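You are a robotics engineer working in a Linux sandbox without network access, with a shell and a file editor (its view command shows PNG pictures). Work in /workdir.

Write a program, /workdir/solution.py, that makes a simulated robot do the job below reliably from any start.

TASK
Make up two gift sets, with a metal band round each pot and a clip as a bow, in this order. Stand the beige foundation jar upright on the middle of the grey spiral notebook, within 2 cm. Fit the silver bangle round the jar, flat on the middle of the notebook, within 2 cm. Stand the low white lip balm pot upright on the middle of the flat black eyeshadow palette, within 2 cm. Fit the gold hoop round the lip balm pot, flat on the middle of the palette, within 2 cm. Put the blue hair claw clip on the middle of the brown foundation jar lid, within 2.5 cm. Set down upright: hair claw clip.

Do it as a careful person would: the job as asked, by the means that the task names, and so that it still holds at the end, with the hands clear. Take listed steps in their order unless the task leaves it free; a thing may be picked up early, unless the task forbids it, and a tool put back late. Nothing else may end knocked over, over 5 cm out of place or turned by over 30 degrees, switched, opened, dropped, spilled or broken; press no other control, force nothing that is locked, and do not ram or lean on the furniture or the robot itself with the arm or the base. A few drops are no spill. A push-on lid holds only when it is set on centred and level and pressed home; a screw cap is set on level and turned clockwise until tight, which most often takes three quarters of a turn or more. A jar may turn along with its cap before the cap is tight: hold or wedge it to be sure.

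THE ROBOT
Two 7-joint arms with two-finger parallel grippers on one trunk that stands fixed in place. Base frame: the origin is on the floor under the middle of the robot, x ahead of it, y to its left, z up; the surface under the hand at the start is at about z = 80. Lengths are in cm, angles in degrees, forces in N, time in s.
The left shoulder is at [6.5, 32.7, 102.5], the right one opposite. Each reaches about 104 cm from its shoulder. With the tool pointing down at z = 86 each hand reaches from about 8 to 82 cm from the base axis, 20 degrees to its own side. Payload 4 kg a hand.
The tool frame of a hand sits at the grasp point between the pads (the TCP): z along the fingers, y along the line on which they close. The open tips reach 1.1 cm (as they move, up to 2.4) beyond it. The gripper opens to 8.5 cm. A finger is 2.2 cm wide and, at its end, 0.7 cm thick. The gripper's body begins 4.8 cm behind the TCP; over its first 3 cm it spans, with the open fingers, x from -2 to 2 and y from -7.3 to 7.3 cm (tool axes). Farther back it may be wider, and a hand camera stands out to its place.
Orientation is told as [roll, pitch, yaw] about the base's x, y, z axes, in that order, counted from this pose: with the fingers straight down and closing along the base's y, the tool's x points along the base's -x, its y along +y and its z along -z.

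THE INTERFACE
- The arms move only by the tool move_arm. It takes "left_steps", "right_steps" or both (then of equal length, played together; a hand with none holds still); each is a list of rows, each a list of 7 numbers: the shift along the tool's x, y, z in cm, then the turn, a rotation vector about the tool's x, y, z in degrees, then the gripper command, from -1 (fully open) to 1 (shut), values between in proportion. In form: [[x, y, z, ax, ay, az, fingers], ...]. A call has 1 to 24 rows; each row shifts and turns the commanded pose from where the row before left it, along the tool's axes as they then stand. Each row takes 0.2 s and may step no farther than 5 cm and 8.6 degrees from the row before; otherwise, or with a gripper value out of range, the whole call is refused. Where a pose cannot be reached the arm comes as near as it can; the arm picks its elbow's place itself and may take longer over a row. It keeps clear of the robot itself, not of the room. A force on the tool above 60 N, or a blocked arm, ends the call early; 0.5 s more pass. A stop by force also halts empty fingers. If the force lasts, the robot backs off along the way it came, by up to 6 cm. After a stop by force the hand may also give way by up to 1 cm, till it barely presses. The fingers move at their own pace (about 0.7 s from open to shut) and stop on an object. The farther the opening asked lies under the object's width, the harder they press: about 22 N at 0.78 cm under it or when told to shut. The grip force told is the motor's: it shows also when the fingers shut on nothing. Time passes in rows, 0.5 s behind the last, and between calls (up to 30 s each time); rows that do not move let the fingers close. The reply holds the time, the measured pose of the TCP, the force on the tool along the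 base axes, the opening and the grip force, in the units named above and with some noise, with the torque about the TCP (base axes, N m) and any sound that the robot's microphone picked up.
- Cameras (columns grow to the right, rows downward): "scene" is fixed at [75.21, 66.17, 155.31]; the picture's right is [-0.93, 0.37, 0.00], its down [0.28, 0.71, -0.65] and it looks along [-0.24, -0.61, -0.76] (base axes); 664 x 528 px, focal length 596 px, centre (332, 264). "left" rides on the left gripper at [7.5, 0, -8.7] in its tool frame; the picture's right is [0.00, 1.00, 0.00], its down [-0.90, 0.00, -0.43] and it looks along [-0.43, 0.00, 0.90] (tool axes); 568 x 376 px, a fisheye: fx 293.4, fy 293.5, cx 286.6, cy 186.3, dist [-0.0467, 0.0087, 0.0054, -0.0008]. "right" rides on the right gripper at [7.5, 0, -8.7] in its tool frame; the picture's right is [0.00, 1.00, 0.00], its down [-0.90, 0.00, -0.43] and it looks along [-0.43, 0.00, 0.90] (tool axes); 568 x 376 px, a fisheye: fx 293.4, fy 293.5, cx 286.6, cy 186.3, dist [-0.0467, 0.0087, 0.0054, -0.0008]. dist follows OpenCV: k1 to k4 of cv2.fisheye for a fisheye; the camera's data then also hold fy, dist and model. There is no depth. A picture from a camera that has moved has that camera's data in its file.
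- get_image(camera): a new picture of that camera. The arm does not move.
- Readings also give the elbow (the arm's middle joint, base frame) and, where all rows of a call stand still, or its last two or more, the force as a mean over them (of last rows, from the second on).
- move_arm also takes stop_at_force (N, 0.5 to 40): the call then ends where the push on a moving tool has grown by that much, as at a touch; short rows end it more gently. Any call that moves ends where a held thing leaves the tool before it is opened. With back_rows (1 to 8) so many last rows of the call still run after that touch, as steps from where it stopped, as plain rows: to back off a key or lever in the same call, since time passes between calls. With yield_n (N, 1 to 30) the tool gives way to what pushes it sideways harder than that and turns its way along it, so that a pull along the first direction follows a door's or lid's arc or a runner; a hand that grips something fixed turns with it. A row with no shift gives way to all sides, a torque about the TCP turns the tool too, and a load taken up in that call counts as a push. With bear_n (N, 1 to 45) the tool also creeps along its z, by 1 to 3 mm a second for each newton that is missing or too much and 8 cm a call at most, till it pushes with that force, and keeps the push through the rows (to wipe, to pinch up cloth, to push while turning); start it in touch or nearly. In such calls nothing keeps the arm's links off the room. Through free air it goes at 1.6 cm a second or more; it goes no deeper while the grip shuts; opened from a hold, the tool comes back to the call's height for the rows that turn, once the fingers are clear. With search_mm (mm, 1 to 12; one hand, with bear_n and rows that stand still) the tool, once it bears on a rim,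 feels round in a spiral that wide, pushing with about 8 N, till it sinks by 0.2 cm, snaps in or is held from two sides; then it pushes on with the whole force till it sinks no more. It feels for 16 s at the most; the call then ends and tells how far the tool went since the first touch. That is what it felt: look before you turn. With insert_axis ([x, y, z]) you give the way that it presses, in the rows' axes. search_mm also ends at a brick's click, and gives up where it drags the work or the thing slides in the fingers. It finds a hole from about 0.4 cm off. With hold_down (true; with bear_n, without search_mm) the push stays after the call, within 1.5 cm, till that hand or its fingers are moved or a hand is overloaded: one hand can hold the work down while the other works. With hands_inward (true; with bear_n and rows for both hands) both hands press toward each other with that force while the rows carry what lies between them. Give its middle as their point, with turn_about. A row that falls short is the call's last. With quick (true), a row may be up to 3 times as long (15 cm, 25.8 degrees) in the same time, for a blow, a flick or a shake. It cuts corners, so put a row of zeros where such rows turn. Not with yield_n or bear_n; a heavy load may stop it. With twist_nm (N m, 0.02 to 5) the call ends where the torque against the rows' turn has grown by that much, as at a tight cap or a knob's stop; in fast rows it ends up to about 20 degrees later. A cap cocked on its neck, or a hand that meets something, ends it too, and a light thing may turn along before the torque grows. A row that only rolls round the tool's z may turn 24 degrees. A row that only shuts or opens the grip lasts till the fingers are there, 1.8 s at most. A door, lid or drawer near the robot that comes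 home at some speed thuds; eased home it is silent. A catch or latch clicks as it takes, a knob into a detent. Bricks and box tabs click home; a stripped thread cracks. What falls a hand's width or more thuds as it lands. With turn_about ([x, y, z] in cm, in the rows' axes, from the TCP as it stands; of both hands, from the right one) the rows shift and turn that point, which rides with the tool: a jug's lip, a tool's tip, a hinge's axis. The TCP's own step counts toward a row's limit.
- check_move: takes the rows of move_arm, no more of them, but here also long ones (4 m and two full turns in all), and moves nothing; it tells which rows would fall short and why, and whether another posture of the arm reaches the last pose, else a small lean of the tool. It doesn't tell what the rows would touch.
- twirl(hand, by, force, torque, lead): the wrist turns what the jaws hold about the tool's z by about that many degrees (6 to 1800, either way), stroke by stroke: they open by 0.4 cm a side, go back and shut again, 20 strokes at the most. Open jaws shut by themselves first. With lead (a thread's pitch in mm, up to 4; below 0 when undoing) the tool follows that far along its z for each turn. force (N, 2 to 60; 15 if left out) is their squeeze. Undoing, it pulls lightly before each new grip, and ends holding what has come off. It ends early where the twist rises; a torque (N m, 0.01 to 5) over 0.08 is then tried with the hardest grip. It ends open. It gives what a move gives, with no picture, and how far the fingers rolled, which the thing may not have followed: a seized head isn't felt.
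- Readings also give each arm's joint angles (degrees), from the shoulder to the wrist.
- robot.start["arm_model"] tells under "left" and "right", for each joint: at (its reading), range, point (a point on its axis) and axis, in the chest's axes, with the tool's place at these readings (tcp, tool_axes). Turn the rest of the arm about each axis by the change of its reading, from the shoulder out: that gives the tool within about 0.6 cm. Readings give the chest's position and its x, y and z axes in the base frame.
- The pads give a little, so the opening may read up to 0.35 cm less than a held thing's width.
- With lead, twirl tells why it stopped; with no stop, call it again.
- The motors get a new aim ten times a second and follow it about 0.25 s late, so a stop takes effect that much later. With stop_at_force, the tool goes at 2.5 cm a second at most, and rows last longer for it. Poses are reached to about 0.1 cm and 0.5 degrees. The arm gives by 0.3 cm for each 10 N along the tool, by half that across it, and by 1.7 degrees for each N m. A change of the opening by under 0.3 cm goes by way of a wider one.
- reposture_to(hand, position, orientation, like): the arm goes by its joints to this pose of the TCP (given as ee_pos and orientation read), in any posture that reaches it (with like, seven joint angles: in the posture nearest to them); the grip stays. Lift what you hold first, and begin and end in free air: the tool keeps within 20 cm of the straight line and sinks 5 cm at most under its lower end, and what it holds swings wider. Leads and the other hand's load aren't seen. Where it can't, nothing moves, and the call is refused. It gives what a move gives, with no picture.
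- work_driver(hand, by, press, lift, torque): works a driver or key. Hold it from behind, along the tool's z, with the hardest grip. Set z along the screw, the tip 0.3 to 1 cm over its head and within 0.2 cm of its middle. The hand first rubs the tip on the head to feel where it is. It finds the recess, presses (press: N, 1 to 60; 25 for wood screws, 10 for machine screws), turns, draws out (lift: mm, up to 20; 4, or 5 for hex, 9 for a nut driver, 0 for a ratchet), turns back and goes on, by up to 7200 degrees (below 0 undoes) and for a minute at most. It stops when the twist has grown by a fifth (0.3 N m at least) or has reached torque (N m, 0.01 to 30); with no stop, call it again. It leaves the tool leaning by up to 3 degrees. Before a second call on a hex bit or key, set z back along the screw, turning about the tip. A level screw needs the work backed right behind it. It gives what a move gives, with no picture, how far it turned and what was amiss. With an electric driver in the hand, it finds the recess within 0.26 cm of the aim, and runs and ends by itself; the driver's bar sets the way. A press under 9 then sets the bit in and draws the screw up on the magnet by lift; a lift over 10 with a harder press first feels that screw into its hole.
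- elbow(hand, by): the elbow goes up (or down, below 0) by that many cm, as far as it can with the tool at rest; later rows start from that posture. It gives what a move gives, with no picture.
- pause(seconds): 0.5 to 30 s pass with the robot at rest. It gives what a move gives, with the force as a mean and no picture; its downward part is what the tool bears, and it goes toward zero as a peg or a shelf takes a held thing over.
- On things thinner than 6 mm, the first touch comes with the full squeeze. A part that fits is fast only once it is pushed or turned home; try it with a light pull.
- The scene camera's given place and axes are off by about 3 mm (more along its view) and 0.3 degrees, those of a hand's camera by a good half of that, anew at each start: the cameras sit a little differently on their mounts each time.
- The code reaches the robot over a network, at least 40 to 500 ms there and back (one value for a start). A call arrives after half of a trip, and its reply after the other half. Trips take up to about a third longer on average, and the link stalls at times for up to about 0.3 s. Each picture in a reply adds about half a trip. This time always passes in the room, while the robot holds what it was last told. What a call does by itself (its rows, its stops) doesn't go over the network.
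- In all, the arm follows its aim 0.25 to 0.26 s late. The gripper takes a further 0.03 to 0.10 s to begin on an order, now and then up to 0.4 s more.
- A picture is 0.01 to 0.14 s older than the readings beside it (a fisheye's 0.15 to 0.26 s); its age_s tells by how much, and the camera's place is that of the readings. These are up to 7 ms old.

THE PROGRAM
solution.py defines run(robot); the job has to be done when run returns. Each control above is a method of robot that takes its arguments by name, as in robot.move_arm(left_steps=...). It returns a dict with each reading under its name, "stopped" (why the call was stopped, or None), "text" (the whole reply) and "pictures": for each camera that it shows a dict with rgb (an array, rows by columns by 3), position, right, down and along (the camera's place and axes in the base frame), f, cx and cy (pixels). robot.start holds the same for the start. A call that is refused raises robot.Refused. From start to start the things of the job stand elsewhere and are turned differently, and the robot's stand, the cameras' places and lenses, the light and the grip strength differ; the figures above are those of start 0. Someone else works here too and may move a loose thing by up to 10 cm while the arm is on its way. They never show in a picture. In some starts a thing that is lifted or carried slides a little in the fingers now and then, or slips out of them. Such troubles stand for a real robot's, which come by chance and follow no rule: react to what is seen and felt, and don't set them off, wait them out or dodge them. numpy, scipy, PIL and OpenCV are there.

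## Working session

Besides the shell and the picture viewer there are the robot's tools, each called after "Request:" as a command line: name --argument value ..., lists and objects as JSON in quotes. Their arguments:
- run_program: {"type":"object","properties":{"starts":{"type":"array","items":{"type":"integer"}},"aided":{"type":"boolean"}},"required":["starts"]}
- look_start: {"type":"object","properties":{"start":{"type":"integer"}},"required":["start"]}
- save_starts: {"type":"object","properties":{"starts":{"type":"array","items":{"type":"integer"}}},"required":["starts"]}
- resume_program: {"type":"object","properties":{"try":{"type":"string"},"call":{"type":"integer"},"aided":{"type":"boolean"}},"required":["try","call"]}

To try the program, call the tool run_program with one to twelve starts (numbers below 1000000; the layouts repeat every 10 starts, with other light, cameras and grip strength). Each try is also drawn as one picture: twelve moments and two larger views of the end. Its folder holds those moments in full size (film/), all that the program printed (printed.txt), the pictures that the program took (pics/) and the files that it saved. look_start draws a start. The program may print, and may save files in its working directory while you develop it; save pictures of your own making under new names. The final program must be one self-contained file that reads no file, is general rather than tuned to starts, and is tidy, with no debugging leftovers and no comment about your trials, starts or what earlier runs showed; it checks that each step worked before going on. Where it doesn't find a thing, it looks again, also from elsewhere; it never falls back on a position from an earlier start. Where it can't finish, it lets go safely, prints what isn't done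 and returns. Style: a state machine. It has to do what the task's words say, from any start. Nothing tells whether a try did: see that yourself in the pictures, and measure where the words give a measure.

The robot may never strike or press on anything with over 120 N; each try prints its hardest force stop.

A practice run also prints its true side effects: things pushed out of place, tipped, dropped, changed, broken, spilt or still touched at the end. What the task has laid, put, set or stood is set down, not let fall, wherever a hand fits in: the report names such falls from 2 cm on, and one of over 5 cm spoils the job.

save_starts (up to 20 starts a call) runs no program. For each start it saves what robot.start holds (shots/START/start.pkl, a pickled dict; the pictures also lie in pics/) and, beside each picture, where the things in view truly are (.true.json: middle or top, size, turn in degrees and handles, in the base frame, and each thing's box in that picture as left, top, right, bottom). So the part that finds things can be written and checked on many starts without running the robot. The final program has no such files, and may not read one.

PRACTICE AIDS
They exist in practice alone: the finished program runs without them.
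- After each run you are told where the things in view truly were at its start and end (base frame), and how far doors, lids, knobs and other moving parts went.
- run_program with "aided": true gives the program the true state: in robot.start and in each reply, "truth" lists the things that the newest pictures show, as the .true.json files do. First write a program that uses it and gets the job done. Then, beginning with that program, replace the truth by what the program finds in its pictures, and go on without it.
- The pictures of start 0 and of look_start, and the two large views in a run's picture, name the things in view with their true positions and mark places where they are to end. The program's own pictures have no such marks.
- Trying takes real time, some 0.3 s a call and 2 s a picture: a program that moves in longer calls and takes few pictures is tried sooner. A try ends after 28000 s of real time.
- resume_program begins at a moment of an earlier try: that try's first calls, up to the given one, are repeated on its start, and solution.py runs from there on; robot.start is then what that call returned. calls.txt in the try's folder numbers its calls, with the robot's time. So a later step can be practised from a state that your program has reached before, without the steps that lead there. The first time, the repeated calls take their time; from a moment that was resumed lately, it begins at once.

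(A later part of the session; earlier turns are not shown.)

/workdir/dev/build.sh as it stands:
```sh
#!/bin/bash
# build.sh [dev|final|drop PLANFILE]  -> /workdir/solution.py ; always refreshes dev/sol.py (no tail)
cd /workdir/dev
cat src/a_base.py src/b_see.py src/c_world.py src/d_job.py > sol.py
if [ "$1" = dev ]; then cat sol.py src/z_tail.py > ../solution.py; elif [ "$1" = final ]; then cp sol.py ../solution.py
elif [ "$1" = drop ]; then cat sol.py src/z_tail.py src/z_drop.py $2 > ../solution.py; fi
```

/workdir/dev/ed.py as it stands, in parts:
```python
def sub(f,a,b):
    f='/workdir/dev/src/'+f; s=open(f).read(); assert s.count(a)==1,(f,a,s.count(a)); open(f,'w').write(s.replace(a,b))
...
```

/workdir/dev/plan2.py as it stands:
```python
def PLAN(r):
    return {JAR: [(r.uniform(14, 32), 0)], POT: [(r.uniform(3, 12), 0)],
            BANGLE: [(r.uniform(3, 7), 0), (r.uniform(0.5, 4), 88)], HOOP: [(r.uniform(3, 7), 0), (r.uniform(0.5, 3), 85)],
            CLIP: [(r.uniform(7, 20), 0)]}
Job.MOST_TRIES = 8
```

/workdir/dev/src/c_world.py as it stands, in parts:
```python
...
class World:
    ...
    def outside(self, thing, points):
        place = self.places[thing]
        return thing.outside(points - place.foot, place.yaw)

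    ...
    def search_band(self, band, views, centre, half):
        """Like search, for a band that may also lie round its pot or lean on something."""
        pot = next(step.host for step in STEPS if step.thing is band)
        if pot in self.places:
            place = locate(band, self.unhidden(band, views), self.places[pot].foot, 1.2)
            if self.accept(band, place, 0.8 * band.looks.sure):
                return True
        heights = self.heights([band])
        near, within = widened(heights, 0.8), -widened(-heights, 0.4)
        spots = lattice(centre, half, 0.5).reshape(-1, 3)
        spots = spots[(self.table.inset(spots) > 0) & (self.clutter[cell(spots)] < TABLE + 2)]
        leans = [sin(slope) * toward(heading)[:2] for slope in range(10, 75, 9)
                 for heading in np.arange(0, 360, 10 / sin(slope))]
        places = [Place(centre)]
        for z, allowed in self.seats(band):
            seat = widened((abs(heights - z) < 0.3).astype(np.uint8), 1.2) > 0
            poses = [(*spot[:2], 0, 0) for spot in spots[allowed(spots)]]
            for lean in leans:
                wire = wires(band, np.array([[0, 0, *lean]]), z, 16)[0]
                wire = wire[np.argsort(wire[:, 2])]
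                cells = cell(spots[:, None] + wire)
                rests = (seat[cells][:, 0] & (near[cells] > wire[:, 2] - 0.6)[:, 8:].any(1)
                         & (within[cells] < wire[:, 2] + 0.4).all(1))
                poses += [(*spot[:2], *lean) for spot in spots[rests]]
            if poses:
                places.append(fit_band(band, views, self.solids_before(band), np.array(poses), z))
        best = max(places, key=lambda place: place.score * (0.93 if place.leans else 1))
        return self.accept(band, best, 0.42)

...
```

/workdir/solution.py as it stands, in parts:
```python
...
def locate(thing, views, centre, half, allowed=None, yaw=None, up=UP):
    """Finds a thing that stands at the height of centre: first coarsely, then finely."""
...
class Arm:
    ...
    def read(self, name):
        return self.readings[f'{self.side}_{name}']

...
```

```bash
cd /workdir/dev; cat tr.sh; ./tr.sh 016_start62 190 330 170 | grep -v "  mv" | head -60; echo ------; ./tr.sh 016_start68 215 470 170 | grep -v "  mv" | head -90
```

```text
#!/bin/bash
# tr.sh RUN T0 T1 : compact trace between robot times
awk -v a=$2 -v b=$3 '{ if (match($0,/ t [0-9.]+/)) t=substr($0,RSTART+3,RLENGTH-3)+0; if (t>=a && t<=b) print }' /workdir/runs/$1/trace.txt | grep -v "CHOOSE" | sed -E 's/ q \[[^]]*\]//; s/ err \[[^]]*\] F/ F/; s/ cpu [0-9]+//; s/\{.stop_at_force.: 3\}/s3/; s/stopped in row ([0-9]+) .left hand.:/STOP\1/' | cut -c1-${4:-135}
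== AIM lip balm pot t 190.0
  pic 18
  see eyeshadow palette OK 0.51 [57.64, 10.19, 80.0] yaw 134 lean 0 err [0.04, 0.39] tilt 0 yaw -46.0 z [80.0, 80.9]
== PUT lip balm pot t 191.1
== CHECK lip balm pot t 198.4
  pic 19
  see lip balm pot OK 1.05 [57.81, 10.21, 81.5] yaw 1 lean 0 err [0.01, 0.31] tilt 0 yaw -123.0 z [81.5, 83.7]
  see eyeshadow palette OK 0.72 [57.79, 10.19, 80.0] yaw 134 lean 0 err [0.19, 0.39] tilt 0 yaw -46.0 z [80.0, 80.9]
== FIND hoop t 202.1
  pic 20
  see hoop OK 0.59 [80.44, -0.58, 80.0] yaw 0 lean 0 err [-0.06, 0.32] tilt 0 yaw 22.0 z [80.0, 80.3]
== APPROACH hoop t 210.6
  grasp hoop [80.21, -0.48, 81.9] h-23 t30 cost 0.60 yaw 22
  pic 21
!! Setback in APPROACH: the hoop is no longer where it was
== RECOVER hoop t 217.8
== FIND hoop t 222.0
  pic 22
  pic 23
  pic 24
  see hoop no 0.05 [59.11, 9.36, 81.5] yaw 0 lean 0 err [-17.49, 5.96] tilt 0 yaw 23.0 z [80.0, 80.3]
  see hoop OK 0.72 [76.26, 3.65, 80.0] yaw 0 lean 0 err [-0.34, 0.25] tilt 0 yaw 23.0 z [80.0, 80.3]
== APPROACH hoop t 267.0
  grasp hoop [76.36, 3.65, 81.84] h5 t20 cost 0.55 yaw 20
  pic 25
  see hoop OK 0.63 [76.21, 3.5, 80.0] yaw 20 lean 0 err [-0.39, 0.1] tilt 0 yaw 23.0 z [80.0, 80.3]
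== GRIP hoop t 287.7
== CARRY hoop t 292.4
== AIM hoop t 299.9
  pic 26
  band [-1.11, -0.1, 1.92] tilt 20.0 true ([-0.83, 0.04, 2.08], 1)
  see lip balm pot OK 0.82 [57.41, 9.96, 81.5] yaw 1 lean 0 err [-0.39, 0.06] tilt 0 yaw -123.0 z [81.5, 83.7]
== PUT hoop t 301.1
== CHECK hoop t 309.3
------
== CHECK lip balm pot t 222.3
  pic 20
  see lip balm pot OK 1.04 [55.72, 18.24, 81.5] yaw -1 lean 0 err [0.22, 0.14] tilt 0 yaw -127.0 z [81.5, 83.7]
  see eyeshadow palette OK 0.60 [55.65, 18.17, 80.0] yaw 45 lean 0 err [0.15, 0.17] tilt 0 yaw -135.0 z [80.0, 80.9]
== FIND hoop t 226.3
  pic 21
  see hoop OK 0.50 [77.36, -0.66, 80.0] yaw 0 lean 0 err [0.06, 0.14] tilt 0 yaw -175.0 z [80.0, 80.3]
== APPROACH hoop t 236.0
  grasp hoop [77.29, -0.65, 81.87] h-11 t25 cost 0.59 yaw 184
  pic 22
!! Setback in APPROACH: the hoop is no longer where it was
== RECOVER hoop t 243.3
== FIND hoop t 247.2
  pic 23
  pic 24
  pic 25
  see hoop OK 0.28 [55.22, 18.14, 81.5] yaw 0 lean 0 err [-18.58, 11.34] tilt 0 yaw -173.0 z [80.0, 80.3]
== CHECK hoop t 288.6
  pic 26
  pic 27
  pic 28
  see eyeshadow palette OK 0.59 [55.3, 18.17, 80.0] yaw 45 lean 0 err [-0.2, 0.17] tilt 0 yaw -135.0 z [80.0, 80.9]
  see lip balm pot OK 0.89 [55.42, 18.24, 81.5] yaw -1 lean 0 err [-0.08, 0.14] tilt 0 yaw -127.0 z [81.5, 83.7]
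  see hoop no 0.07 [54.42, 18.24, 81.5] yaw 0 lean 0 err [-19.38, 11.44] tilt 0 yaw -173.0 z [80.0, 80.3]
  see hoop no 0.33 [55.45, 18.02, 82.9] yaw 0 lean 29 err [-18.35, 11.22] tilt 0 yaw -173.0 z [80.0, 80.3]
  pic 29
  see hoop no 0.07 [55.02, 18.49, 81.5] yaw 0 lean 0 err [-18.78, 11.69] tilt 0 yaw -173.0 z [80.0, 80.3]
  see hoop no 0.31 [55.62, 18.14, 82.87] yaw 0 lean 28 err [-18.18, 11.34] tilt 0 yaw -173.0 z [80.0, 80.3]
  pic 30
  see hoop no 0.06 [55.32, 18.34, 81.5] yaw 0 lean 0 err [-18.48, 11.54] tilt 0 yaw -173.0 z [80.0, 80.3]
  see hoop no 0.30 [55.72, 18.36, 82.86] yaw 0 lean 28 err [-18.08, 11.56] tilt 0 yaw -173.0 z [80.0, 80.3]
  pic 31
  pic 32
  pic 33
  pic 34
  pic 35
  pic 36
  pic 37
  see hoop OK 0.39 [73.8, 6.96, 80.0] yaw 0 lean 0 err [0.0, 0.16] tilt 0 yaw -173.0 z [80.0, 80.3]
  see eyeshadow palette OK 0.50 [55.6, 18.17, 80.0] yaw 45 lean 0 err [0.1, 0.17] tilt 0 yaw -135.0 z [80.0, 80.9]
  see lip balm pot OK 0.75 [55.57, 18.29, 81.5] yaw -1 lean 0 err [0.07, 0.19] tilt 0 yaw -127.0 z [81.5, 83.7]
== FIND hoop t 426.8
  pic 38
  see hoop OK 0.45 [73.75, 6.91, 80.0] yaw 0 lean 0 err [-0.05, 0.11] tilt 0 yaw -173.0 z [80.0, 80.3]
== APPROACH hoop t 436.3
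  grasp hoop [74.04, 6.88, 81.79] h-7 t15 cost 0.47 yaw 188
  pic 39
  see hoop OK 0.42 [73.7, 6.96, 80.0] yaw 188 lean 0 err [-0.1, 0.16] tilt 0 yaw -173.0 z [80.0, 80.3]
== GRIP hoop t 442.1
== CARRY hoop t 447.0
== AIM hoop t 454.0
  pic 40
  band [-0.61, 0.0, 2.06] tilt 5.0 true ([-0.51, 0.03, 2.13], 1)
  see lip balm pot OK 0.84 [55.52, 18.24, 81.5] yaw -1 lean 0 err [0.02, 0.14] tilt 0 yaw -127.0 z [81.5, 83.7]
== CARRY hoop t 455.3
== AIM hoop t 459.7
  pic 41
  band [-0.56, -0.05, 2.07] tilt 5.0 true ([-0.55, 0.03, 2.11], 9)
  see lip balm pot OK 0.78 [55.52, 18.24, 81.5] yaw -1 lean 0 err [0.02, 0.14] tilt 0 yaw -127.0 z [81.5, 83.7]
== PUT hoop t 460.9
== CHECK hoop t 469.9
```

```bash
cd /workdir/dev; cat > e26.py <<'E'
from ed import *
sub('c_world.py','''        if pot in self.places:
            place = locate(band''','''        if pot in self.places and self.outside(pot, centre) < 4:
            place = locate(band''')
E
python3 e26.py; ./build.sh drop plan2.py; python3 -c "import ast;ast.parse(open('/workdir/solution.py').read())"; cp -r src src_v4
```

```text
(no output)
```

Request:
run_program --starts '[70,71,72,73,74,75]' --aided true

```text
start 70: the program ran to its end; ended at 1072 s after 470 calls; force stops 0; side effects: none; picture: runs/017_start70/film.png
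truly, at the start (base frame, cm): foundation jar middle [73.5, 33.9, 82.8], turned -120.0 degrees; spiral notebook middle [48.5, -1.7, 80.7], turned -135.0 degrees; bangle middle [63.3, 7.4, 80.2], turned -65.0 degrees; lip balm pot middle [71.6, 29.3, 81.1], turned -125.0 degrees; eyeshadow palette middle [54.9, 15.9, 80.4], turned 67.0 degrees; hoop earring middle [72.7, 2.1, 80.2], turned -64.0 degrees; hair claw clip middle [66.5, 16.6, 81.6], turned -125.0 degrees; foundation jar lid middle [73.5, 33.9, 84.7], turned -120.0 degrees; notebook cover middle [49.2, -1.8, 81.0], turned to -0.0 degrees (shut 0.0, open 180.0); eyeshadow palette lid middle [55.0, 15.9, 81.3], turned to -0.0 degrees (shut 0.0, open 120.0); perfume bottle cap middle [67.2, 24.4, 85.9], turned -120.0 degrees; perfume bottle middle [67.2, 24.4, 83.1], turned -120.0 degrees; hair cream tube middle [75.7, 24.4, 96.7], turned -117.0 degrees; lip balm pot lid middle [71.6, 29.3, 82.1], turned -125.0 degrees; hair claw clip middle [68.9, 20.1, 81.2], turned -147.0 degrees; hair claw jaw middle [67.6, 15.9, 81.4], turned to -0.0 degrees (shut 0.0, open 50.0)
truly, at the end (base frame, cm): foundation jar middle [49.0, -1.9, 83.9], turned -107.0 degrees; spiral notebook middle [48.5, -1.7, 80.7], turned -135.0 degrees; bangle middle [48.9, -1.8, 81.3], turned -4.0 degrees; lip balm pot middle [55.1, 16.3, 82.6], turned -104.0 degrees; eyeshadow palette middle [55.0, 16.3, 80.4], turned 68.0 degrees; hoop earring middle [55.0, 16.2, 81.7], turned -169.0 degrees; hair claw clip middle [49.0, -1.2, 88.7], turned 166.0 degrees; foundation jar lid middle [49.0, -1.9, 85.8], turned -107.0 degrees; lip balm pot lid middle [55.1, 16.3, 83.6], turned -104.0 degrees; eyeshadow palette lid middle [55.0,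 16.3, 81.3], turned to -0.0 degrees (shut 0.0, open 120.0); perfume bottle cap middle [67.2, 24.4, 85.9], turned -120.0 degrees; perfume bottle middle [67.2, 24.4, 83.1], turned -120.0 degrees; hair cream tube middle [75.7, 24.4, 96.7], turned -117.0 degrees; hair claw jaw middle [48.7, -2.4, 88.5], turned to -0.0 degrees (shut 0.0, open 50.0); hair claw clip middle [68.9, 20.1, 81.2], turned -147.0 degrees; hair claw jaw middle [69.4, 19.2, 80.9], turned to -0.0 degrees (shut 0.0, open 50.0)
truly, parts that move: notebook cover turns from 0 (shut) to 180 (open) degrees: -0 at the start, -0 to -0 on the way, -0 at the end; eyeshadow palette lid turns from 0 (shut) to 120 (open) degrees: -0 at the start, -0 to -0 on the way, -0 at the end; hair claw jaw turns from 0 (shut) to 50 (open) degrees: -0 at the start, -0 to -0 on the way, -0 at the end; hair claw jaw turns from 0 (shut) to 50 (open) degrees: -0 at the start, -0 to -0 on the way, -0 at the end; hair claw jaw turns from 0 (shut) to 50 (open) degrees: -0 at the start, -0 to -0 on the way, -0 at the end; hair claw jaw turns from 0 (shut) to 50 (open) degrees: -0 at the start, -0 to -0 on the way, -0 at the end; hair claw jaw turns from 0 (shut) to 50 (open) degrees: -0 at the start, -0 to -0 on the way, -0 at the end; trinket box lid turns from 0 (shut) to 110 (open) degrees: 21.8 at the start, 21.8 to 21.8 on the way, 21.8 at the end
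[jar 102s] Setback in CARRY: test drop
[bangle 242s] Setback in CARRY: test drop
[bangle 414s] Setback in CARRY: test drop
[pot 548s] Setback in CARRY: test drop
[hoop 676s] Setback in CARRY: test drop
[hoop 783s] Setback in CARRY: test drop
[clip 984s] Setback in CARRY: test drop
[clip 1072s] Both gift sets are made up.

start 71: the program ran to its end; ended at 1124 s after 466 calls; force stops 0; side effects: none; picture: runs/017_start71/film.png
truly, at the start (base frame, cm): foundation jar middle [77.0, 37.4, 82.8], turned -120.0 degrees; spiral notebook middle [54.4, 1.8, 80.7], turned -139.0 degrees; bangle middle [82.3, 0.7, 80.2], turned 25.0 degrees; lip balm pot middle [75.1, 32.8, 81.1], turned -125.0 degrees; eyeshadow palette middle [59.0, 21.6, 80.4], turned -135.0 degrees; hoop earring middle [74.8, 9.9, 80.2], turned -29.0 degrees; hair claw clip middle [70.1, 20.1, 81.6], turned -125.0 degrees; foundation jar lid middle [77.0, 37.4, 84.7], turned -120.0 degrees; notebook cover middle [55.1, 1.6, 81.0], turned to -0.0 degrees (shut 0.0, open 180.0); eyeshadow palette lid middle [59.0, 21.6, 81.3], turned to -0.0 degrees (shut 0.0, open 120.0); perfume bottle cap middle [70.7, 28.0, 85.9], turned -120.0 degrees; perfume bottle middle [70.7, 28.0, 83.1], turned -120.0 degrees; hair cream tube middle [79.2, 27.9, 96.7], turned -117.0 degrees; hair claw jaw middle [71.1, 19.4, 81.4], turned to -0.0 degrees (shut 0.0, open 50.0); hair claw clip middle [72.4, 23.6, 81.2], turned -147.0 degrees; lip balm pot lid middle [75.1, 32.8, 82.1], turned -125.0 degrees
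truly, at the end (base frame, cm): foundation jar middle [55.2, 1.5, 83.9], turned -142.0 degrees; spiral notebook middle [54.4, 1.8, 80.7], turned -139.0 degrees; bangle middle [55.2, 1.6, 81.3], turned -89.0 degrees; lip balm pot middle [63.1, 26.4, 82.0], turned -133.0 degrees; eyeshadow palette middle [58.6, 21.3, 80.4], turned -135.0 degrees; hoop earring middle [74.8, 9.9, 80.2], turned -29.0 degrees; hair claw clip middle [56.0, 1.1, 88.7], turned 115.0 degrees; foundation jar lid middle [55.2, 1.5, 85.8], turned -142.0 degrees; eyeshadow palette lid middle [58.6, 21.3, 81.3], turned to -0.0 degrees (shut 0.0, open 120.0); lip balm pot lid middle [63.5, 26.7, 82.9], turned -133.0 degrees; perfume bottle cap middle [70.7, 28.0, 85.9], turned -120.0 degrees; hair claw jaw middle [54.9, 0.6, 88.5], turned to -0.0 degrees (shut 0.0, open 50.0); perfume bottle middle [70.7, 28.0, 83.1], turned -120.0 degrees; hair cream tube middle [79.2, 27.9, 96.7], turned -117.0 degrees; hair claw clip middle [72.4, 23.6, 81.2], turned -147.0 degrees; notebook cover middle [55.1, 1.6, 81.0], turned to -0.0 degrees (shut 0.0, open 180.0)
truly, parts that move: notebook cover turns from 0 (shut) to 180 (open) degrees: -0 at the start, -0 to -0 on the way, -0 at the end; eyeshadow palette lid turns from 0 (shut) to 120 (open) degrees: -0 at the start, -0 to -0 on the way, -0 at the end; hair claw jaw turns from 0 (shut) to 50 (open) degrees: -0 at the start, -0 to -0 on the way, -0 at the end; hair claw jaw turns from 0 (shut) to 50 (open) degrees: -0 at the start, -0 to -0 on the way, -0 at the end; hair claw jaw turns from 0 (shut) to 50 (open) degrees: -0 at the start, -0 to -0 on the way, -0 at the end; hair claw jaw turns from 0 (shut) to 50 (open) degrees: -0 at the start, -0 to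 -0 on the way, -0 at the end; hair claw jaw turns from 0 (shut) to 50 (open) degrees: -0 at the start, -0 to -0 on the way, -0 at the end; trinket box lid turns from 0 (shut) to 110 (open) degrees: 21.8 at the start, 21.8 to 21.8 on the way, 21.8 at the end
[jar 112s] Setback in CARRY: test drop
[jar 119s] Setback in LAY_DOWN: stopped in row 6 (left hand): the held thing left the tool; the commanded pose is now the measured one
[jar 182s] Setback in APPROACH: the foundation jar is no longer where it was
[jar 247s] Setback in APPROACH: the foundation jar is no longer where it was
[bangle 359s] Setback in CARRY: the bangle has slipped out
[bangle 361s] Setback in RECOVER: stopped in row 1 (left hand): the held thing left the tool; the commanded pose is now the measured one
[bangle 423s] Setback in CARRY: test drop
[bangle 494s] Setback in CARRY: test drop
[pot 629s] Setback in GRIP: the arm does not reach its goal
[pot 667s] Setback in CARRY: test drop
[pot 724s] Setback in APPROACH: the lip balm pot is no longer where it was
[pot 837s] Setback in FIND: the lip balm pot is not to be seen
[pot 969s] Setback in FIND: the lip balm pot is not to be seen
[clip 1009s] Setback in CARRY: test drop
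[clip 1124s] Not done: stand the lip balm pot on the palette.
[clip 1124s] Not done: fit the hoop round the lip balm pot.

start 72: the program ran to its end; ended at 1116 s after 479 calls; force stops 0; side effects: none; picture: runs/017_start72/film.png
truly, at the start (base frame, cm): foundation jar middle [77.0, 30.3, 82.8], turned -120.0 degrees; spiral notebook middle [52.0, -5.2, 80.7], turned -135.0 degrees; bangle middle [71.0, 3.4, 80.2], turned 124.0 degrees; lip balm pot middle [75.1, 25.7, 81.1], turned -125.0 degrees; eyeshadow palette middle [57.6, 9.8, 80.4], turned -46.0 degrees; hoop earring middle [80.5, -0.9, 80.2], turned 22.0 degrees; hair claw clip middle [70.1, 13.1, 81.6], turned -125.0 degrees; foundation jar lid middle [77.0, 30.3, 84.7], turned -120.0 degrees; notebook cover middle [52.7, -5.3, 81.0], turned to -0.0 degrees (shut 0.0, open 180.0); perfume bottle cap middle [70.7, 20.9, 85.9], turned -120.0 degrees; eyeshadow palette lid middle [57.6, 9.8, 81.3], turned to -0.0 degrees (shut 0.0, open 120.0); perfume bottle middle [70.7, 20.9, 83.1], turned -120.0 degrees; hair cream tube middle [79.2, 20.8, 96.7], turned -117.0 degrees; lip balm pot lid middle [75.1, 25.7, 82.1], turned -125.0 degrees; hair claw clip middle [72.4, 16.5, 81.2], turned -147.0 degrees; hair claw jaw middle [71.1, 12.3, 81.4], turned to -0.0 degrees (shut 0.0, open 50.0)
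truly, at the end (base frame, cm): foundation jar middle [53.1, -5.6, 83.9], turned -178.0 degrees; spiral notebook middle [52.0, -5.2, 80.7], turned -135.0 degrees; bangle middle [52.9, -5.7, 81.3], turned 121.0 degrees; lip balm pot middle [58.2, 10.5, 82.6], turned -40.0 degrees; eyeshadow palette middle [58.5, 11.0, 80.4], turned -39.0 degrees; hoop earring middle [57.9, 10.6, 81.7], turned 6.0 degrees; hair claw clip middle [53.8, -5.3, 88.7], turned 171.0 degrees; foundation jar lid middle [53.1, -5.6, 85.8], turned -178.0 degrees; lip balm pot lid middle [58.2, 10.5, 83.6], turned -40.0 degrees; eyeshadow palette lid middle [58.5, 10.9, 81.3], turned to -0.0 degrees (shut 0.0, open 120.0); perfume bottle cap middle [70.7, 20.9, 85.9], turned -120.0 degrees; hair claw jaw middle [53.6, -6.5, 88.5], turned to -0.0 degrees (shut 0.0, open 50.0); perfume bottle middle [70.7, 20.9, 83.1], turned -120.0 degrees; hair cream tube middle [79.2, 20.8, 96.7], turned -117.0 degrees; notebook cover middle [52.7, -5.3, 81.0], turned to -0.0 degrees (shut 0.0, open 180.0); hair claw clip middle [72.8, 16.9, 81.2], turned -137.0 degrees
truly, parts that move: notebook cover turns from 0 (shut) to 180 (open) degrees: -0 at the start, -0 to -0 on the way, -0 at the end; eyeshadow palette lid turns from 0 (shut) to 120 (open) degrees: -0 at the start, -0 to -0 on the way, -0 at the end; hair claw jaw turns from 0 (shut) to 50 (open) degrees: -0 at the start, -0 to -0 on the way, -0 at the end; hair claw jaw turns from 0 (shut) to 50 (open) degrees: -0 at the start, -0 to -0 on the way, -0 at the end; hair claw jaw turns from 0 (shut) to 50 (open) degrees: -0 at the start, -0 to -0 on the way, -0 at the end; hair claw jaw turns from 0 (shut) to 50 (open) degrees: -0 at the start, -0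 to -0 on the way, -0 at the end; hair claw jaw turns from 0 (shut) to 50 (open) degrees: -0 at the start, -0 to -0 on the way, -0 at the end; trinket box lid turns from 0 (shut) to 110 (open) degrees: 21.8 at the start, 21.8 to 21.8 on the way, 21.8 at the end
[jar 98s] Setback in CARRY: test drop
[bangle 246s] Setback in CARRY: test drop
[bangle 447s] Setback in CARRY: test drop
[pot 574s] Setback in CARRY: test drop
[hoop 710s] Setback in CARRY: test drop
[hoop 844s] Setback in GRIP: the arm does not reach its goal
[hoop 932s] Setback in CARRY: test drop
[clip 1030s] Setback in CARRY: test drop
[clip 1116s] Both gift sets are made up.

start 73: the program ran to its end; ended at 1091 s after 476 calls; force stops 0; side effects: bangle tipped; picture: runs/017_start73/film.png
truly, at the start (base frame, cm): foundation jar middle [73.5, 33.9, 82.8], turned -120.0 degrees; spiral notebook middle [54.3, -7.5, 80.7], turned 48.0 degrees; bangle middle [60.5, 8.9, 80.2], turned 22.0 degrees; lip balm pot middle [71.6, 29.3, 81.1], turned -125.0 degrees; eyeshadow palette middle [55.5, 18.0, 80.4], turned -135.0 degrees; hoop earring middle [74.5, -0.4, 80.2], turned 15.0 degrees; hair claw clip middle [66.6, 16.6, 81.6], turned -125.0 degrees; foundation jar lid middle [73.5, 33.9, 84.7], turned -120.0 degrees; perfume bottle cap middle [67.2, 24.4, 85.9], turned -120.0 degrees; eyeshadow palette lid middle [55.5, 18.0, 81.3], turned to -0.0 degrees (shut 0.0, open 120.0); perfume bottle middle [67.2, 24.4, 83.1], turned -120.0 degrees; hair cream tube middle [75.7, 24.4, 96.7], turned -117.0 degrees; notebook cover middle [53.6, -7.4, 81.0], turned to -0.0 degrees (shut 0.0, open 180.0); lip balm pot lid middle [71.6, 29.3, 82.1], turned -125.0 degrees; hair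 claw clip middle [68.9, 20.0, 81.2], turned -147.0 degrees; hair claw jaw middle [69.4, 19.1, 80.9], turned to -0.0 degrees (shut 0.0, open 50.0)
truly, at the end (base frame, cm): foundation jar middle [52.9, -7.7, 83.9], turned -180.0 degrees; spiral notebook middle [54.3, -7.5, 80.7], turned 48.0 degrees; bangle middle [56.1, -5.3, 84.4], turned 8.0 degrees; lip balm pot middle [55.7, 18.4, 82.6], turned -101.0 degrees; eyeshadow palette middle [55.5, 18.0, 80.4], turned -135.0 degrees; hoop earring middle [55.8, 18.4, 81.7], turned -37.0 degrees; hair claw clip middle [53.7, -7.2, 88.7], turned 162.0 degrees; foundation jar lid middle [52.9, -7.7, 85.8], turned -180.0 degrees; lip balm pot lid middle [55.7, 18.4, 83.6], turned -101.0 degrees; eyeshadow palette lid middle [55.5, 18.0, 81.3], turned to -0.0 degrees (shut 0.0, open 120.0); perfume bottle cap middle [67.2, 24.4, 85.9], turned -120.0 degrees; perfume bottle middle [67.2, 24.4, 83.1], turned -120.0 degrees; hair cream tube middle [75.7, 24.4, 96.7], turned -117.0 degrees; hair claw jaw middle [53.2, -8.5, 88.5], turned to -0.0 degrees (shut 0.0, open 50.0); hair claw clip middle [68.9, 20.0, 81.2], turned -147.0 degrees; hair claw jaw middle [69.4, 19.1, 80.9], turned to -0.0 degrees (shut 0.0, open 50.0)
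truly, parts that move: eyeshadow palette lid turns from 0 (shut) to 120 (open) degrees: -0 at the start, -0 to -0 on the way, -0 at the end; notebook cover turns from 0 (shut) to 180 (open) degrees: -0 at the start, -0 to -0 on the way, -0 at the end; hair claw jaw turns from 0 (shut) to 50 (open) degrees: -0 at the start, -0 to -0 on the way, -0 at the end; hair claw jaw turns from 0 (shut) to 50 (open) degrees: -0 at the start, -0 to -0 on the way, -0 at the end; hair claw jaw turns from 0 (shut) to 50 (open) degrees: -0 at the start, -0 to -0 on the way, -0 at the end; hair claw jaw turns from 0 (shut) to 50 (open) degrees: -0 at the start, -0 to -0 on the way, -0 at the end; hair claw jaw turns from 0 (shut) to 50 (open) degrees: -0 at the start, -0 to -0 on the way, -0 at the end; trinket box lid turns from 0 (shut) to 110 (open) degrees: 21.8 at the start, 21.8 to 21.8 on the way, 21.8 at the end
[jar 102s] Setback in CARRY: test drop
[bangle 229s] Setback in APPROACH: the bangle is no longer where it was
[bangle 322s] Setback in CARRY: test drop
[bangle 383s] Setback in CARRY: test drop
[bangle 519s] Setback in FIND: the bangle is not to be seen
[bangle 649s] Setback in FIND: the bangle is not to be seen
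[pot 685s] Setback in CARRY: test drop
[hoop 794s] Setback in CARRY: test drop
[hoop 845s] Setback in CARRY: test drop
[clip 984s] Setback in CARRY: test drop
[clip 987s] Setback in LAY_DOWN: the hair claw clip has slid in the fingers
[clip 1091s] Not done: fit the bangle round the jar.

start 74: the program ran to its end; ended at 1342 s after 571 calls; force stops 0; side effects: balm pot tipped; picture: runs/017_start74/film.png
truly, at the start (base frame, cm): foundation jar middle [77.0, 30.3, 82.8], turned -120.0 degrees; spiral notebook middle [61.4, -14.3, 80.7], turned 132.0 degrees; bangle middle [65.8, 5.0, 80.2], turned -135.0 degrees; lip balm pot middle [75.1, 25.7, 81.1], turned -125.0 degrees; eyeshadow palette middle [61.1, 13.4, 80.4], turned -139.0 degrees; hoop earring middle [78.7, -1.8, 80.2], turned -32.0 degrees; hair claw clip middle [70.1, 13.1, 81.6], turned -125.0 degrees; foundation jar lid middle [77.0, 30.3, 84.7], turned -120.0 degrees; notebook cover middle [61.2, -15.0, 81.0], turned to -0.0 degrees (shut 0.0, open 180.0); eyeshadow palette lid middle [61.1, 13.5, 81.3], turned to -0.0 degrees (shut 0.0, open 120.0); hair claw jaw middle [71.1, 12.3, 81.4], turned to -0.0 degrees (shut 0.0, open 50.0); hair claw jaw middle [76.8, 10.8, 81.0], turned to -0.0 degrees (shut 0.0, open 50.0); perfume bottle cap middle [70.7, 20.9, 85.9], turned -120.0 degrees; hair claw clip middle [76.3, 11.7, 81.3], turned -150.0 degrees; hair claw jaw middle [73.0, 15.6, 80.9], turned to -0.0 degrees (shut 0.0, open 50.0); lipstick cap middle [77.3, 15.5, 85.0], turned -115.0 degrees
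truly, at the end (base frame, cm): foundation jar middle [61.1, -15.5, 83.9], turned 127.0 degrees; spiral notebook middle [61.4, -14.3, 80.7], turned 132.0 degrees; bangle middle [61.1, -15.5, 81.3], turned -111.0 degrees; lip balm pot middle [65.8, 7.2, 81.5], turned -171.0 degrees; eyeshadow palette middle [59.9, 14.4, 80.4], turned -139.0 degrees; hoop earring middle [64.2, 6.2, 81.8], turned -20.0 degrees; hair claw clip middle [61.4, -14.6, 88.7], turned 165.0 degrees; foundation jar lid middle [61.1, -15.5, 85.8], turned 127.0 degrees; eyeshadow palette lid middle [59.9, 14.4, 81.3], turned to -0.0 degrees (shut 0.0, open 120.0); perfume bottle cap middle [70.7, 20.9, 85.9], turned -120.0 degrees; perfume bottle middle [70.7, 20.9, 83.1], turned -120.0 degrees; hair claw jaw middle [61.0, -15.8, 88.5], turned to -0.0 degrees (shut 0.0, open 50.0); hair cream tube middle [79.2, 20.8, 96.7], turned -117.0 degrees; hair claw clip middle [72.5, 16.6, 81.2], turned -145.0 degrees; lip balm pot lid middle [65.8, 7.2, 80.5], turned -171.0 degrees; hair claw jaw middle [73.1, 15.8, 80.9], turned to -0.0 degrees (shut 0.0, open 50.0)
truly, parts that move: notebook cover turns from 0 (shut) to 180 (open) degrees: -0 at the start, -0 to -0 on the way, -0 at the end; eyeshadow palette lid turns from 0 (shut) to 120 (open) degrees: -0 at the start, -0 to -0 on the way, -0 at the end; hair claw jaw turns from 0 (shut) to 50 (open) degrees: -0 at the start, -0 to -0 on the way, -0 at the end; hair claw jaw turns from 0 (shut) to 50 (open) degrees: -0 at the start, -0 to -0 on the way, -0 at the end; hair claw jaw turns from 0 (shut) to 50 (open) degrees: -0 at the start, -0 to -0 on the way, -0 at the end; hair claw jaw turns from 0 (shut) to 50 (open) degrees: -0 at the start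, -0 to -0 on the way, -0 at the end; trinket box lid turns from 0 (shut) to 110 (open) degrees: 21.8 at the start, 21.8 to 21.8 on the way, 21.8 at the end; hair claw jaw turns from 0 (shut) to 50 (open) degrees: -0 at the start, -0 to -0 on the way, -0 at the end
[jar 104s] Setback in CARRY: test drop
[jar 165s] Setback in APPROACH: the foundation jar is no longer where it was
[bangle 283s] Setback in CARRY: test drop
[bangle 380s] Setback in CARRY: test drop
[bangle 435s] Setback in GRIP: the fingers missed the bangle
[pot 568s] Setback in CARRY: test drop
[hoop 769s] Setback in CARRY: test drop
[hoop 846s] Setback in CARRY: test drop
[hoop 929s] Setback in AIM: the lip balm pot is no longer where it was
[hoop 939s] Setback in LAY_DOWN: the hoop hangs low in the fingers
[hoop 943s] Setback in LAY_DOWN: the hoop hangs low in the fingers
[hoop 947s] Setback in LAY_DOWN: the hoop hangs low in the fingers
[hoop 952s] Setback in LAY_DOWN: the hoop hangs low in the fingers
[hoop 956s] Setback in LAY_DOWN: the hoop hangs low in the fingers
[hoop 960s] Setback in LAY_DOWN: the hoop hangs low in the fingers
[hoop 964s] Setback in LAY_DOWN: the hoop hangs low in the fingers
[hoop 968s] Setback in LAY_DOWN: the hoop hangs low in the fingers
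[pot 1069s] Setback in FIND: the lip balm pot is not to be seen
[pot 1170s] Setback in FIND: the lip balm pot is not to be seen
[clip 1206s] Setback in CARRY: test drop
[clip 1209s] Setback in LAY_DOWN: the hair claw clip has slid in the fingers
[clip 1342s] Not done: stand the lip balm pot on the palette.
[clip 1342s] Not done: fit the hoop round the lip balm pot.

start 75: the program ran to its end; ended at 1069 s after 452 calls; force stops 0; side effects: none; picture: runs/017_start75/film.png
truly, at the start (base frame, cm): foundation jar middle [73.5, 33.9, 82.8], turned -120.0 degrees; spiral notebook middle [48.5, -1.7, 80.7], turned -135.0 degrees; bangle middle [60.6, 7.4, 80.2], turned 61.0 degrees; lip balm pot middle [71.6, 29.3, 81.1], turned -125.0 degrees; eyeshadow palette middle [55.5, 18.0, 80.4], turned -135.0 degrees; hoop earring middle [74.6, -4.9, 80.2], turned -166.0 degrees; hair claw clip middle [66.5, 16.6, 81.6], turned -125.0 degrees; foundation jar lid middle [73.5, 33.9, 84.7], turned -120.0 degrees; notebook cover middle [49.2, -1.8, 81.0], turned to -0.0 degrees (shut 0.0, open 180.0); eyeshadow palette lid middle [55.5, 18.1, 81.3], turned to -0.0 degrees (shut 0.0, open 120.0)
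truly, at the end (base frame, cm): foundation jar middle [49.5, -1.9, 83.9], turned 179.0 degrees; spiral notebook middle [48.5, -1.7, 80.7], turned -135.0 degrees; bangle middle [49.4, -2.1, 81.3], turned -158.0 degrees; lip balm pot middle [54.7, 17.6, 82.6], turned -167.0 degrees; eyeshadow palette middle [54.8, 17.6, 80.4], turned -135.0 degrees; hoop earring middle [54.6, 17.7, 81.7], turned 132.0 degrees; hair claw clip middle [50.0, -1.3, 88.7], turned 146.0 degrees; foundation jar lid middle [49.5, -1.9, 85.8], turned 179.0 degrees; lip balm pot lid middle [54.7, 17.6, 83.6], turned -167.0 degrees; eyeshadow palette lid middle [54.8, 17.6, 81.3], turned to -0.0 degrees (shut 0.0, open 120.0); perfume bottle cap middle [67.2, 24.4, 85.9], turned -120.0 degrees; perfume bottle middle [67.2, 24.4, 83.1], turned -120.0 degrees; hair cream tube middle [75.7, 24.4, 96.7], turned -117.0 degrees; hair claw jaw middle [49.2, -2.4, 88.5], turned to -0.0 degrees (shut 0.0, open 50.0); hair claw clip middle [68.9, 20.1, 81.2], turned -147.0 degrees; hair claw jaw middle [69.4, 19.2, 80.9], turned to -0.0 degrees (shut 0.0, open 50.0)
truly, parts that move: notebook cover turns from 0 (shut) to 180 (open) degrees: -0 at the start, -0 to -0 on the way, -0 at the end; eyeshadow palette lid turns from 0 (shut) to 120 (open) degrees: -0 at the start, -0 to -0 on the way, -0 at the end; hair claw jaw turns from 0 (shut) to 50 (open) degrees: -0 at the start, -0 to -0 on the way, -0 at the end; hair claw jaw turns from 0 (shut) to 50 (open) degrees: -0 at the start, -0 to -0 on the way, -0 at the end; hair claw jaw turns from 0 (shut) to 50 (open) degrees: -0 at the start, -0 to -0 on the way, -0 at the end; hair claw jaw turns from 0 (shut) to 50 (open) degrees: -0 at the start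, -0 to -0 on the way, -0 at the end; hair claw jaw turns from 0 (shut) to 50 (open) degrees: -0 at the start, -0 to -0 on the way, -0 at the end; trinket box lid turns from 0 (shut) to 110 (open) degrees: 21.8 at the start, 21.8 to 21.8 on the way, 21.8 at the end
[jar 105s] Setback in CARRY: test drop
[bangle 200s] Setback in CARRY: test drop
[bangle 354s] Setback in FIND: the bangle is not to be seen
[bangle 522s] Setback in CARRY: test drop
[pot 678s] Setback in CARRY: test drop
[hoop 779s] Setback in CARRY: test drop
[hoop 832s] Setback in CARRY: test drop
[clip 985s] Setback in CARRY: test drop
[clip 1069s] Both gift sets are made up.
```

```bash
cd /workdir/dev; python3 drops.py 017; ./tr.sh 017_start71 600 730 190 | head -70
```

```text
--- start70
jar  d 16.1 z 83.0 pic 10 -> dist 8.2 tilt 0 z [81.1, 86.7] | carry
bangle  d 3.5 z 88.6 pic 18 -> dist 4.9 tilt 50 z [80.1, 88.1] | carry
bangle  d 0.0 z 88.6 pic 25 -> dist 6.2 tilt 0 z [81.1, 81.6] | carry
pot  d 7.4 z 83.0 pic 33 -> dist 8.4 tilt 0 z [80.0, 82.2] | carry;carry
hoop  d 4.4 z 85.6 pic 46 -> dist 6.0 tilt 17 z [79.6, 82.4] | carry
hoop  d 1.1 z 85.6 pic 53 -> dist 3.7 tilt 50 z [79.9, 84.8] | carry
clip  d 8.4 z 82.6 pic 64 -> dist 11.0 tilt 17 z [79.9, 84.2] | carry
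--- start71
jar  d 24.1 z 83.2 pic 10 -> dist 18.9 tilt 0 z [80.0, 85.6] | LAY_DOWN: stopped in row 6;APPROACH: the foundation jar is;APPROACH: the foundation jar is;carry
bangle  d 5.3 z 88.6 pic 30 -> dist 6.9 tilt 0 z [81.1, 81.6] | carry
bangle  d 0.0 z 88.6 pic 35 -> dist 7.2 tilt 180 z [81.1, 81.6] | carry
pot  d 4.6 z 83.0 pic 47 -> dist 6.7 tilt 33 z [79.8, 84.2] | APPROACH: the lip balm pot;FIND: the lip balm pot;FIND: the lip balm pot
clip  d 13.2 z 82.6 pic 78 -> dist 13.5 tilt 0 z [80.0, 83.2] | carry
--- start72
jar  d 24.1 z 81.0 pic 10 -> dist 24.0 tilt 0 z [80.0, 85.6] | carry
bangle  d 3.3 z 88.6 pic 20 -> dist 4.4 tilt 58 z [79.7, 88.9] | carry
bangle  d 0.0 z 88.6 pic 28 -> dist 7.0 tilt 180 z [81.1, 81.6] | carry
pot  d 11.2 z 81.0 pic 36 -> dist 9.3 tilt 0 z [80.0, 82.2] | carry
hoop  d 2.3 z 85.6 pic 45 -> dist 3.1 tilt 32 z [81.3, 85.2] | GRIP: the arm does not;carry
hoop  d 0.6 z 85.6 pic 56 -> dist 2.4 tilt 34 z [80.8, 85.8] | carry
clip  d 19.1 z 81.0 pic 64 -> dist 21.1 tilt 0 z [80.0, 83.2] | carry
--- start73
jar  d 24.0 z 83.0 pic 10 -> dist 23.0 tilt 0 z [80.0, 85.6] | carry
bangle  d 4.1 z 88.6 pic 22 -> dist 6.5 tilt 0 z [81.1, 81.6] | carry
bangle  d 0.6 z 88.6 pic 26 -> dist 4.0 tilt 63 z [80.1, 88.9] | FIND: the bangle is not;FIND: the bangle is not
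pot  d 8.0 z 83.0 pic 52 -> dist 9.9 tilt 0 z [80.0, 82.2] | carry
hoop  d 5.8 z 85.6 pic 60 -> dist 7.4 tilt 0 z [80.0, 80.3] | carry
hoop  d 1.1 z 85.6 pic 64 -> dist 6.1 tilt 17 z [79.7, 82.4] | carry
clip  d 19.0 z 81.1 pic 75 -> dist 19.3 tilt 0 z [80.0, 83.2] | LAY_DOWN: the hair claw clip;carry
--- start74
jar  d 15.9 z 83.0 pic 10 -> dist 19.1 tilt 11 z [79.9, 86.4] | APPROACH: the foundation jar is;carry
bangle  d 5.8 z 88.6 pic 22 -> dist 7.7 tilt 0 z [81.1, 81.6] | carry
bangle  d 2.6 z 88.6 pic 26 -> dist 4.3 tilt 58 z [79.7, 88.9] | GRIP: the fingers missed the;carry
pot  d 10.2 z 81.5 pic 37 -> dist 19.8 tilt 0 z [80.0, 82.2] | carry
hoop  d 3.6 z 85.6 pic 54 -> dist 21.4 tilt 0 z [80.0, 80.3] | carry
hoop  d 2.3 z 85.8 pic 58 -> dist 0.2 tilt 0 z [80.0, 80.3] | carry;AIM: the lip balm pot;LAY_DOWN: the hoop hangs low;LAY_DOWN: the hoop hangs low;LAY_DOWN: the hoop hangs
clip  d 12.8 z 82.6 pic 89 -> dist 18.7 tilt 0 z [80.0, 83.2] | LAY_DOWN: the hair claw clip;carry
--- start75
jar  d 27.2 z 83.0 pic 10 -> dist 29.0 tilt 0 z [80.0, 85.6] | carry
bangle  d 2.6 z 88.6 pic 18 -> dist 4.0 tilt 63 z [79.8, 89.2] | FIND: the bangle is not;carry
bangle  d 0.0 z 88.6 pic 37 -> dist 7.1 tilt 180 z [81.1, 81.6] | carry
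pot  d 2.6 z 83.0 pic 45 -> dist 8.0 tilt 0 z [80.0, 82.2] | carry
hoop  d 4.8 z 85.6 pic 53 -> dist 7.1 tilt 0 z [80.0, 80.3] | carry
hoop  d 2.3 z 85.6 pic 57 -> dist 3.2 tilt 53 z [79.0, 85.9] | carry
clip  d 13.7 z 81.0 pic 68 -> dist 15.4 tilt 0 z [80.0, 83.2] | carry
  mv 1  t 602.9 [57.07, 2.59, 96.45] h28 t-0 F [0.2, 0.2, 0.1] w 5.65 0.1  
  mv 20  t 609.1 [70.27, 30.43, 92.73] h30 t30 F [-0.2, -0.7, 0.3] w 5.65 0.0  
  pic 41
  see lip balm pot OK 0.38 [74.82, 32.75, 80.0] yaw 0 lean 0 err [-0.28, -0.05] tilt 0 yaw -125.0 z [80.0, 82.2]
== APPROACH lip balm pot t 612.5
  grasp lip balm pot [74.71, 33.4, 82.74] h-80 t38 cost 1.48 yaw 0
  mv 15  t 623.3 [73.79, 33.39, 90.77] h-72 t37 F [0.0, -0.3, 0.7] w 5.65 0.1  ['left hand out of reach, approached as far as the arm can: row 15 (row 15: joint 1, 6 at its end (1 is at the 
  mv 3  t 624.4 [73.77, 33.3, 90.54] h-73 t37 F [0.4, -0.2, 0.1] w 5.65 0.1  ['left hand out of reach, approached as far as the arm can: row 1 (row 1: joint 1, 6 at its end (1 is at the shou
  pic 42
  see lip balm pot OK 0.47 [75.07, 33.1, 80.0] yaw 0 lean 0 err [-0.03, 0.3] tilt 0 yaw -125.0 z [80.0, 82.2]
== GRIP lip balm pot t 627.1
  mv 5  t 628.9 [73.78, 33.3, 90.39] h-73 t37 F [0.1, -0.4, -0.6] w 5.65 0.0  ['left hand out of reach, approached as far as the arm can: row 1 (row 1: joint 1, 6 at its end (1 is at the sho
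!! Setback in GRIP: the arm does not reach its goal
== RECOVER lip balm pot t 628.9
  mv 2  t 631.6 [73.75, 33.19, 91.92] h-73 t37 F [-0.2, 0.0, -0.3] w 5.65 0.0  
== FIND lip balm pot t 631.6
  mv 3  t 633.5 [73.71, 33.1, 91.89] h-73 t37 F [0.2, -0.6, 0.7] w 5.65 0.1  ['left hand out of reach, approached as far as the arm can: row 2 (row 2: joint 1, 6 at its end (1 is at the shou
  pic 43
  mv 14  t 638.9 [73.63, 33.14, 91.91] h-73 t37 F [0.4, -0.5, 0.8] w 5.65 0.2  ['left hand out of reach, approached as far as the arm can: row 2 (row 2: joint 1, 6 at its end (1 is at the sh
  pic 44
  mv 14  t 644.2 [73.36, 33.49, 91.9] h-73 t37 F [0.5, 0.5, -0.4] w 5.65 0.1  ['left hand out of reach, approached as far as the arm can: row 2 (row 2: joint 1, 6 at its end (1 is at the sho
  pic 45
  see lip balm pot OK 0.39 [75.07, 33.15, 80.0] yaw 0 lean 0 err [-0.03, 0.35] tilt 0 yaw -125.0 z [80.0, 82.2]
== APPROACH lip balm pot t 646.8
  grasp lip balm pot [74.84, 33.77, 82.74] h-70 t38 cost 1.57 yaw 0
  mv 3  t 650.8 [73.57, 33.62, 89.64] h-73 t37 F [-0.1, 0.7, 0.8] w 5.65 0.0  ['left hand out of reach, approached as far as the arm can: row 2 (row 2: joint 1 at its end (1 is at the should
  mv 2  t 652.1 [74.83, 33.75, 86.59] h-70 t38 F [0.1, 0.7, -0.1] w 5.65 0.0  
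  pic 46
  see lip balm pot OK 0.45 [75.02, 33.0, 80.0] yaw 0 lean 0 err [-0.08, 0.2] tilt 0 yaw -125.0 z [80.0, 82.2]
== GRIP lip balm pot t 654.5
  mv 1  t 656.4 [74.83, 33.68, 85.86] h-70 t38 F [-1.6, 0.4, 0.8] w 5.65 0.0  
  mv 6 s3 t 658.5 [74.8, 33.69, 82.84] h-70 t38 F [-0.3, 0.0, -0.8] w 5.65 0.0  
  mv 1  t 659.9 [74.8, 33.64, 82.87] h-70 t38 F [-0.5, -1.2, 1.6] w 4.49 33.6  
== CARRY lip balm pot t 659.9
  mv 1  t 662.1 [74.8, 33.75, 83.98] h-70 t38 F [0.0, 0.1, -0.1] w 4.49 33.7  
  mv 15  t 666.1 [62.6, 25.05, 85.98] h-62 t38 F [0.8, 0.8, 0.3] w 4.97 0.2  
  mv 1  t 667.3 [62.61, 25.06, 86.02] h-62 t38 F [0.2, 0.2, 1.7] w 3.51 0.6  
  DROP lip balm pot d 4.6 z 83.0
!! Setback in CARRY: test drop
== RECOVER lip balm pot t 667.3
  mv 5  t 670.4 [62.62, 25.07, 92.0] h-62 t38 F [0.2, 0.1, -0.2] w 3.51 0.1  
== FIND lip balm pot t 670.4
  mv 1  t 671.6 [62.64, 25.09, 92.03] h-62 t38 F [0.5, -0.2, -0.1] w 5.7 0.0  
  mv 5  t 674.0 [61.0, 29.26, 92.77] h-68 t30 F [-0.2, -0.9, 0.4] w 5.7 0.1  
  pic 47
  mv 11  t 682.0 [56.67, 38.42, 92.69] h-68 t46 F [-0.4, -0.4, 0.3] w 5.7 0.0  ['left hand out of reach, approached as far as the arm can: row 8 (row 8: joint 1, 6 at its end (1 is at the sh
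  pic 48
  mv 14  t 690.1 [63.82, 22.1, 95.27] h-68 t0 F [1.2, -0.4, 0.6] w 5.7 0.0  
  pic 49
  see eyeshadow palette OK 0.49 [58.67, 21.57, 80.0] yaw 45 lean 0 err [-0.03, 0.27] tilt 0 yaw -135.0 z [80.0, 80.9]
  see hair claw clip OK 0.67 [70.45, 20.08, 80.0] yaw 60 lean 0 err [-0.14, 0.33] tilt 0 yaw -125.0 z [80.0, 83.2]
  see lip balm pot no 0.26 [72.82, 13.31, 80.0] yaw 0 lean 0 err [9.72, -12.99] tilt 33 yaw -133.0 z [79.8, 84.2]
  mv 27  t 708.3 [42.28, 16.2, 92.63] h21 t40 F [-0.5, -0.1, -0.9] w 5.7 0.0  
  pic 50
  see lip balm pot OK 0.43 [71.17, 10.46, 80.0] yaw 0 lean 0 err [8.07, -15.84] tilt 33 yaw -133.0 z [79.8, 84.2]
== APPROACH lip balm pot t 713.0
  grasp lip balm pot [70.52, 10.35, 82.74] h10 t38 cost 0.09 yaw 0
  mv 20  t 720.9 [70.48, 10.28, 86.53] h10 t38 F [0.0, -0.2, 0.4] w 5.7 0.0  
  pic 51
!! Setback in APPROACH: the lip balm pot is no longer where it was
== RECOVER lip balm pot t 724.0
  mv 5  t 728.0 [70.46, 10.21, 92.13] h10 t38 F [-0.8, -0.5, 0.2] w 5.7 0.1  
== FIND lip balm pot t 728.0
```

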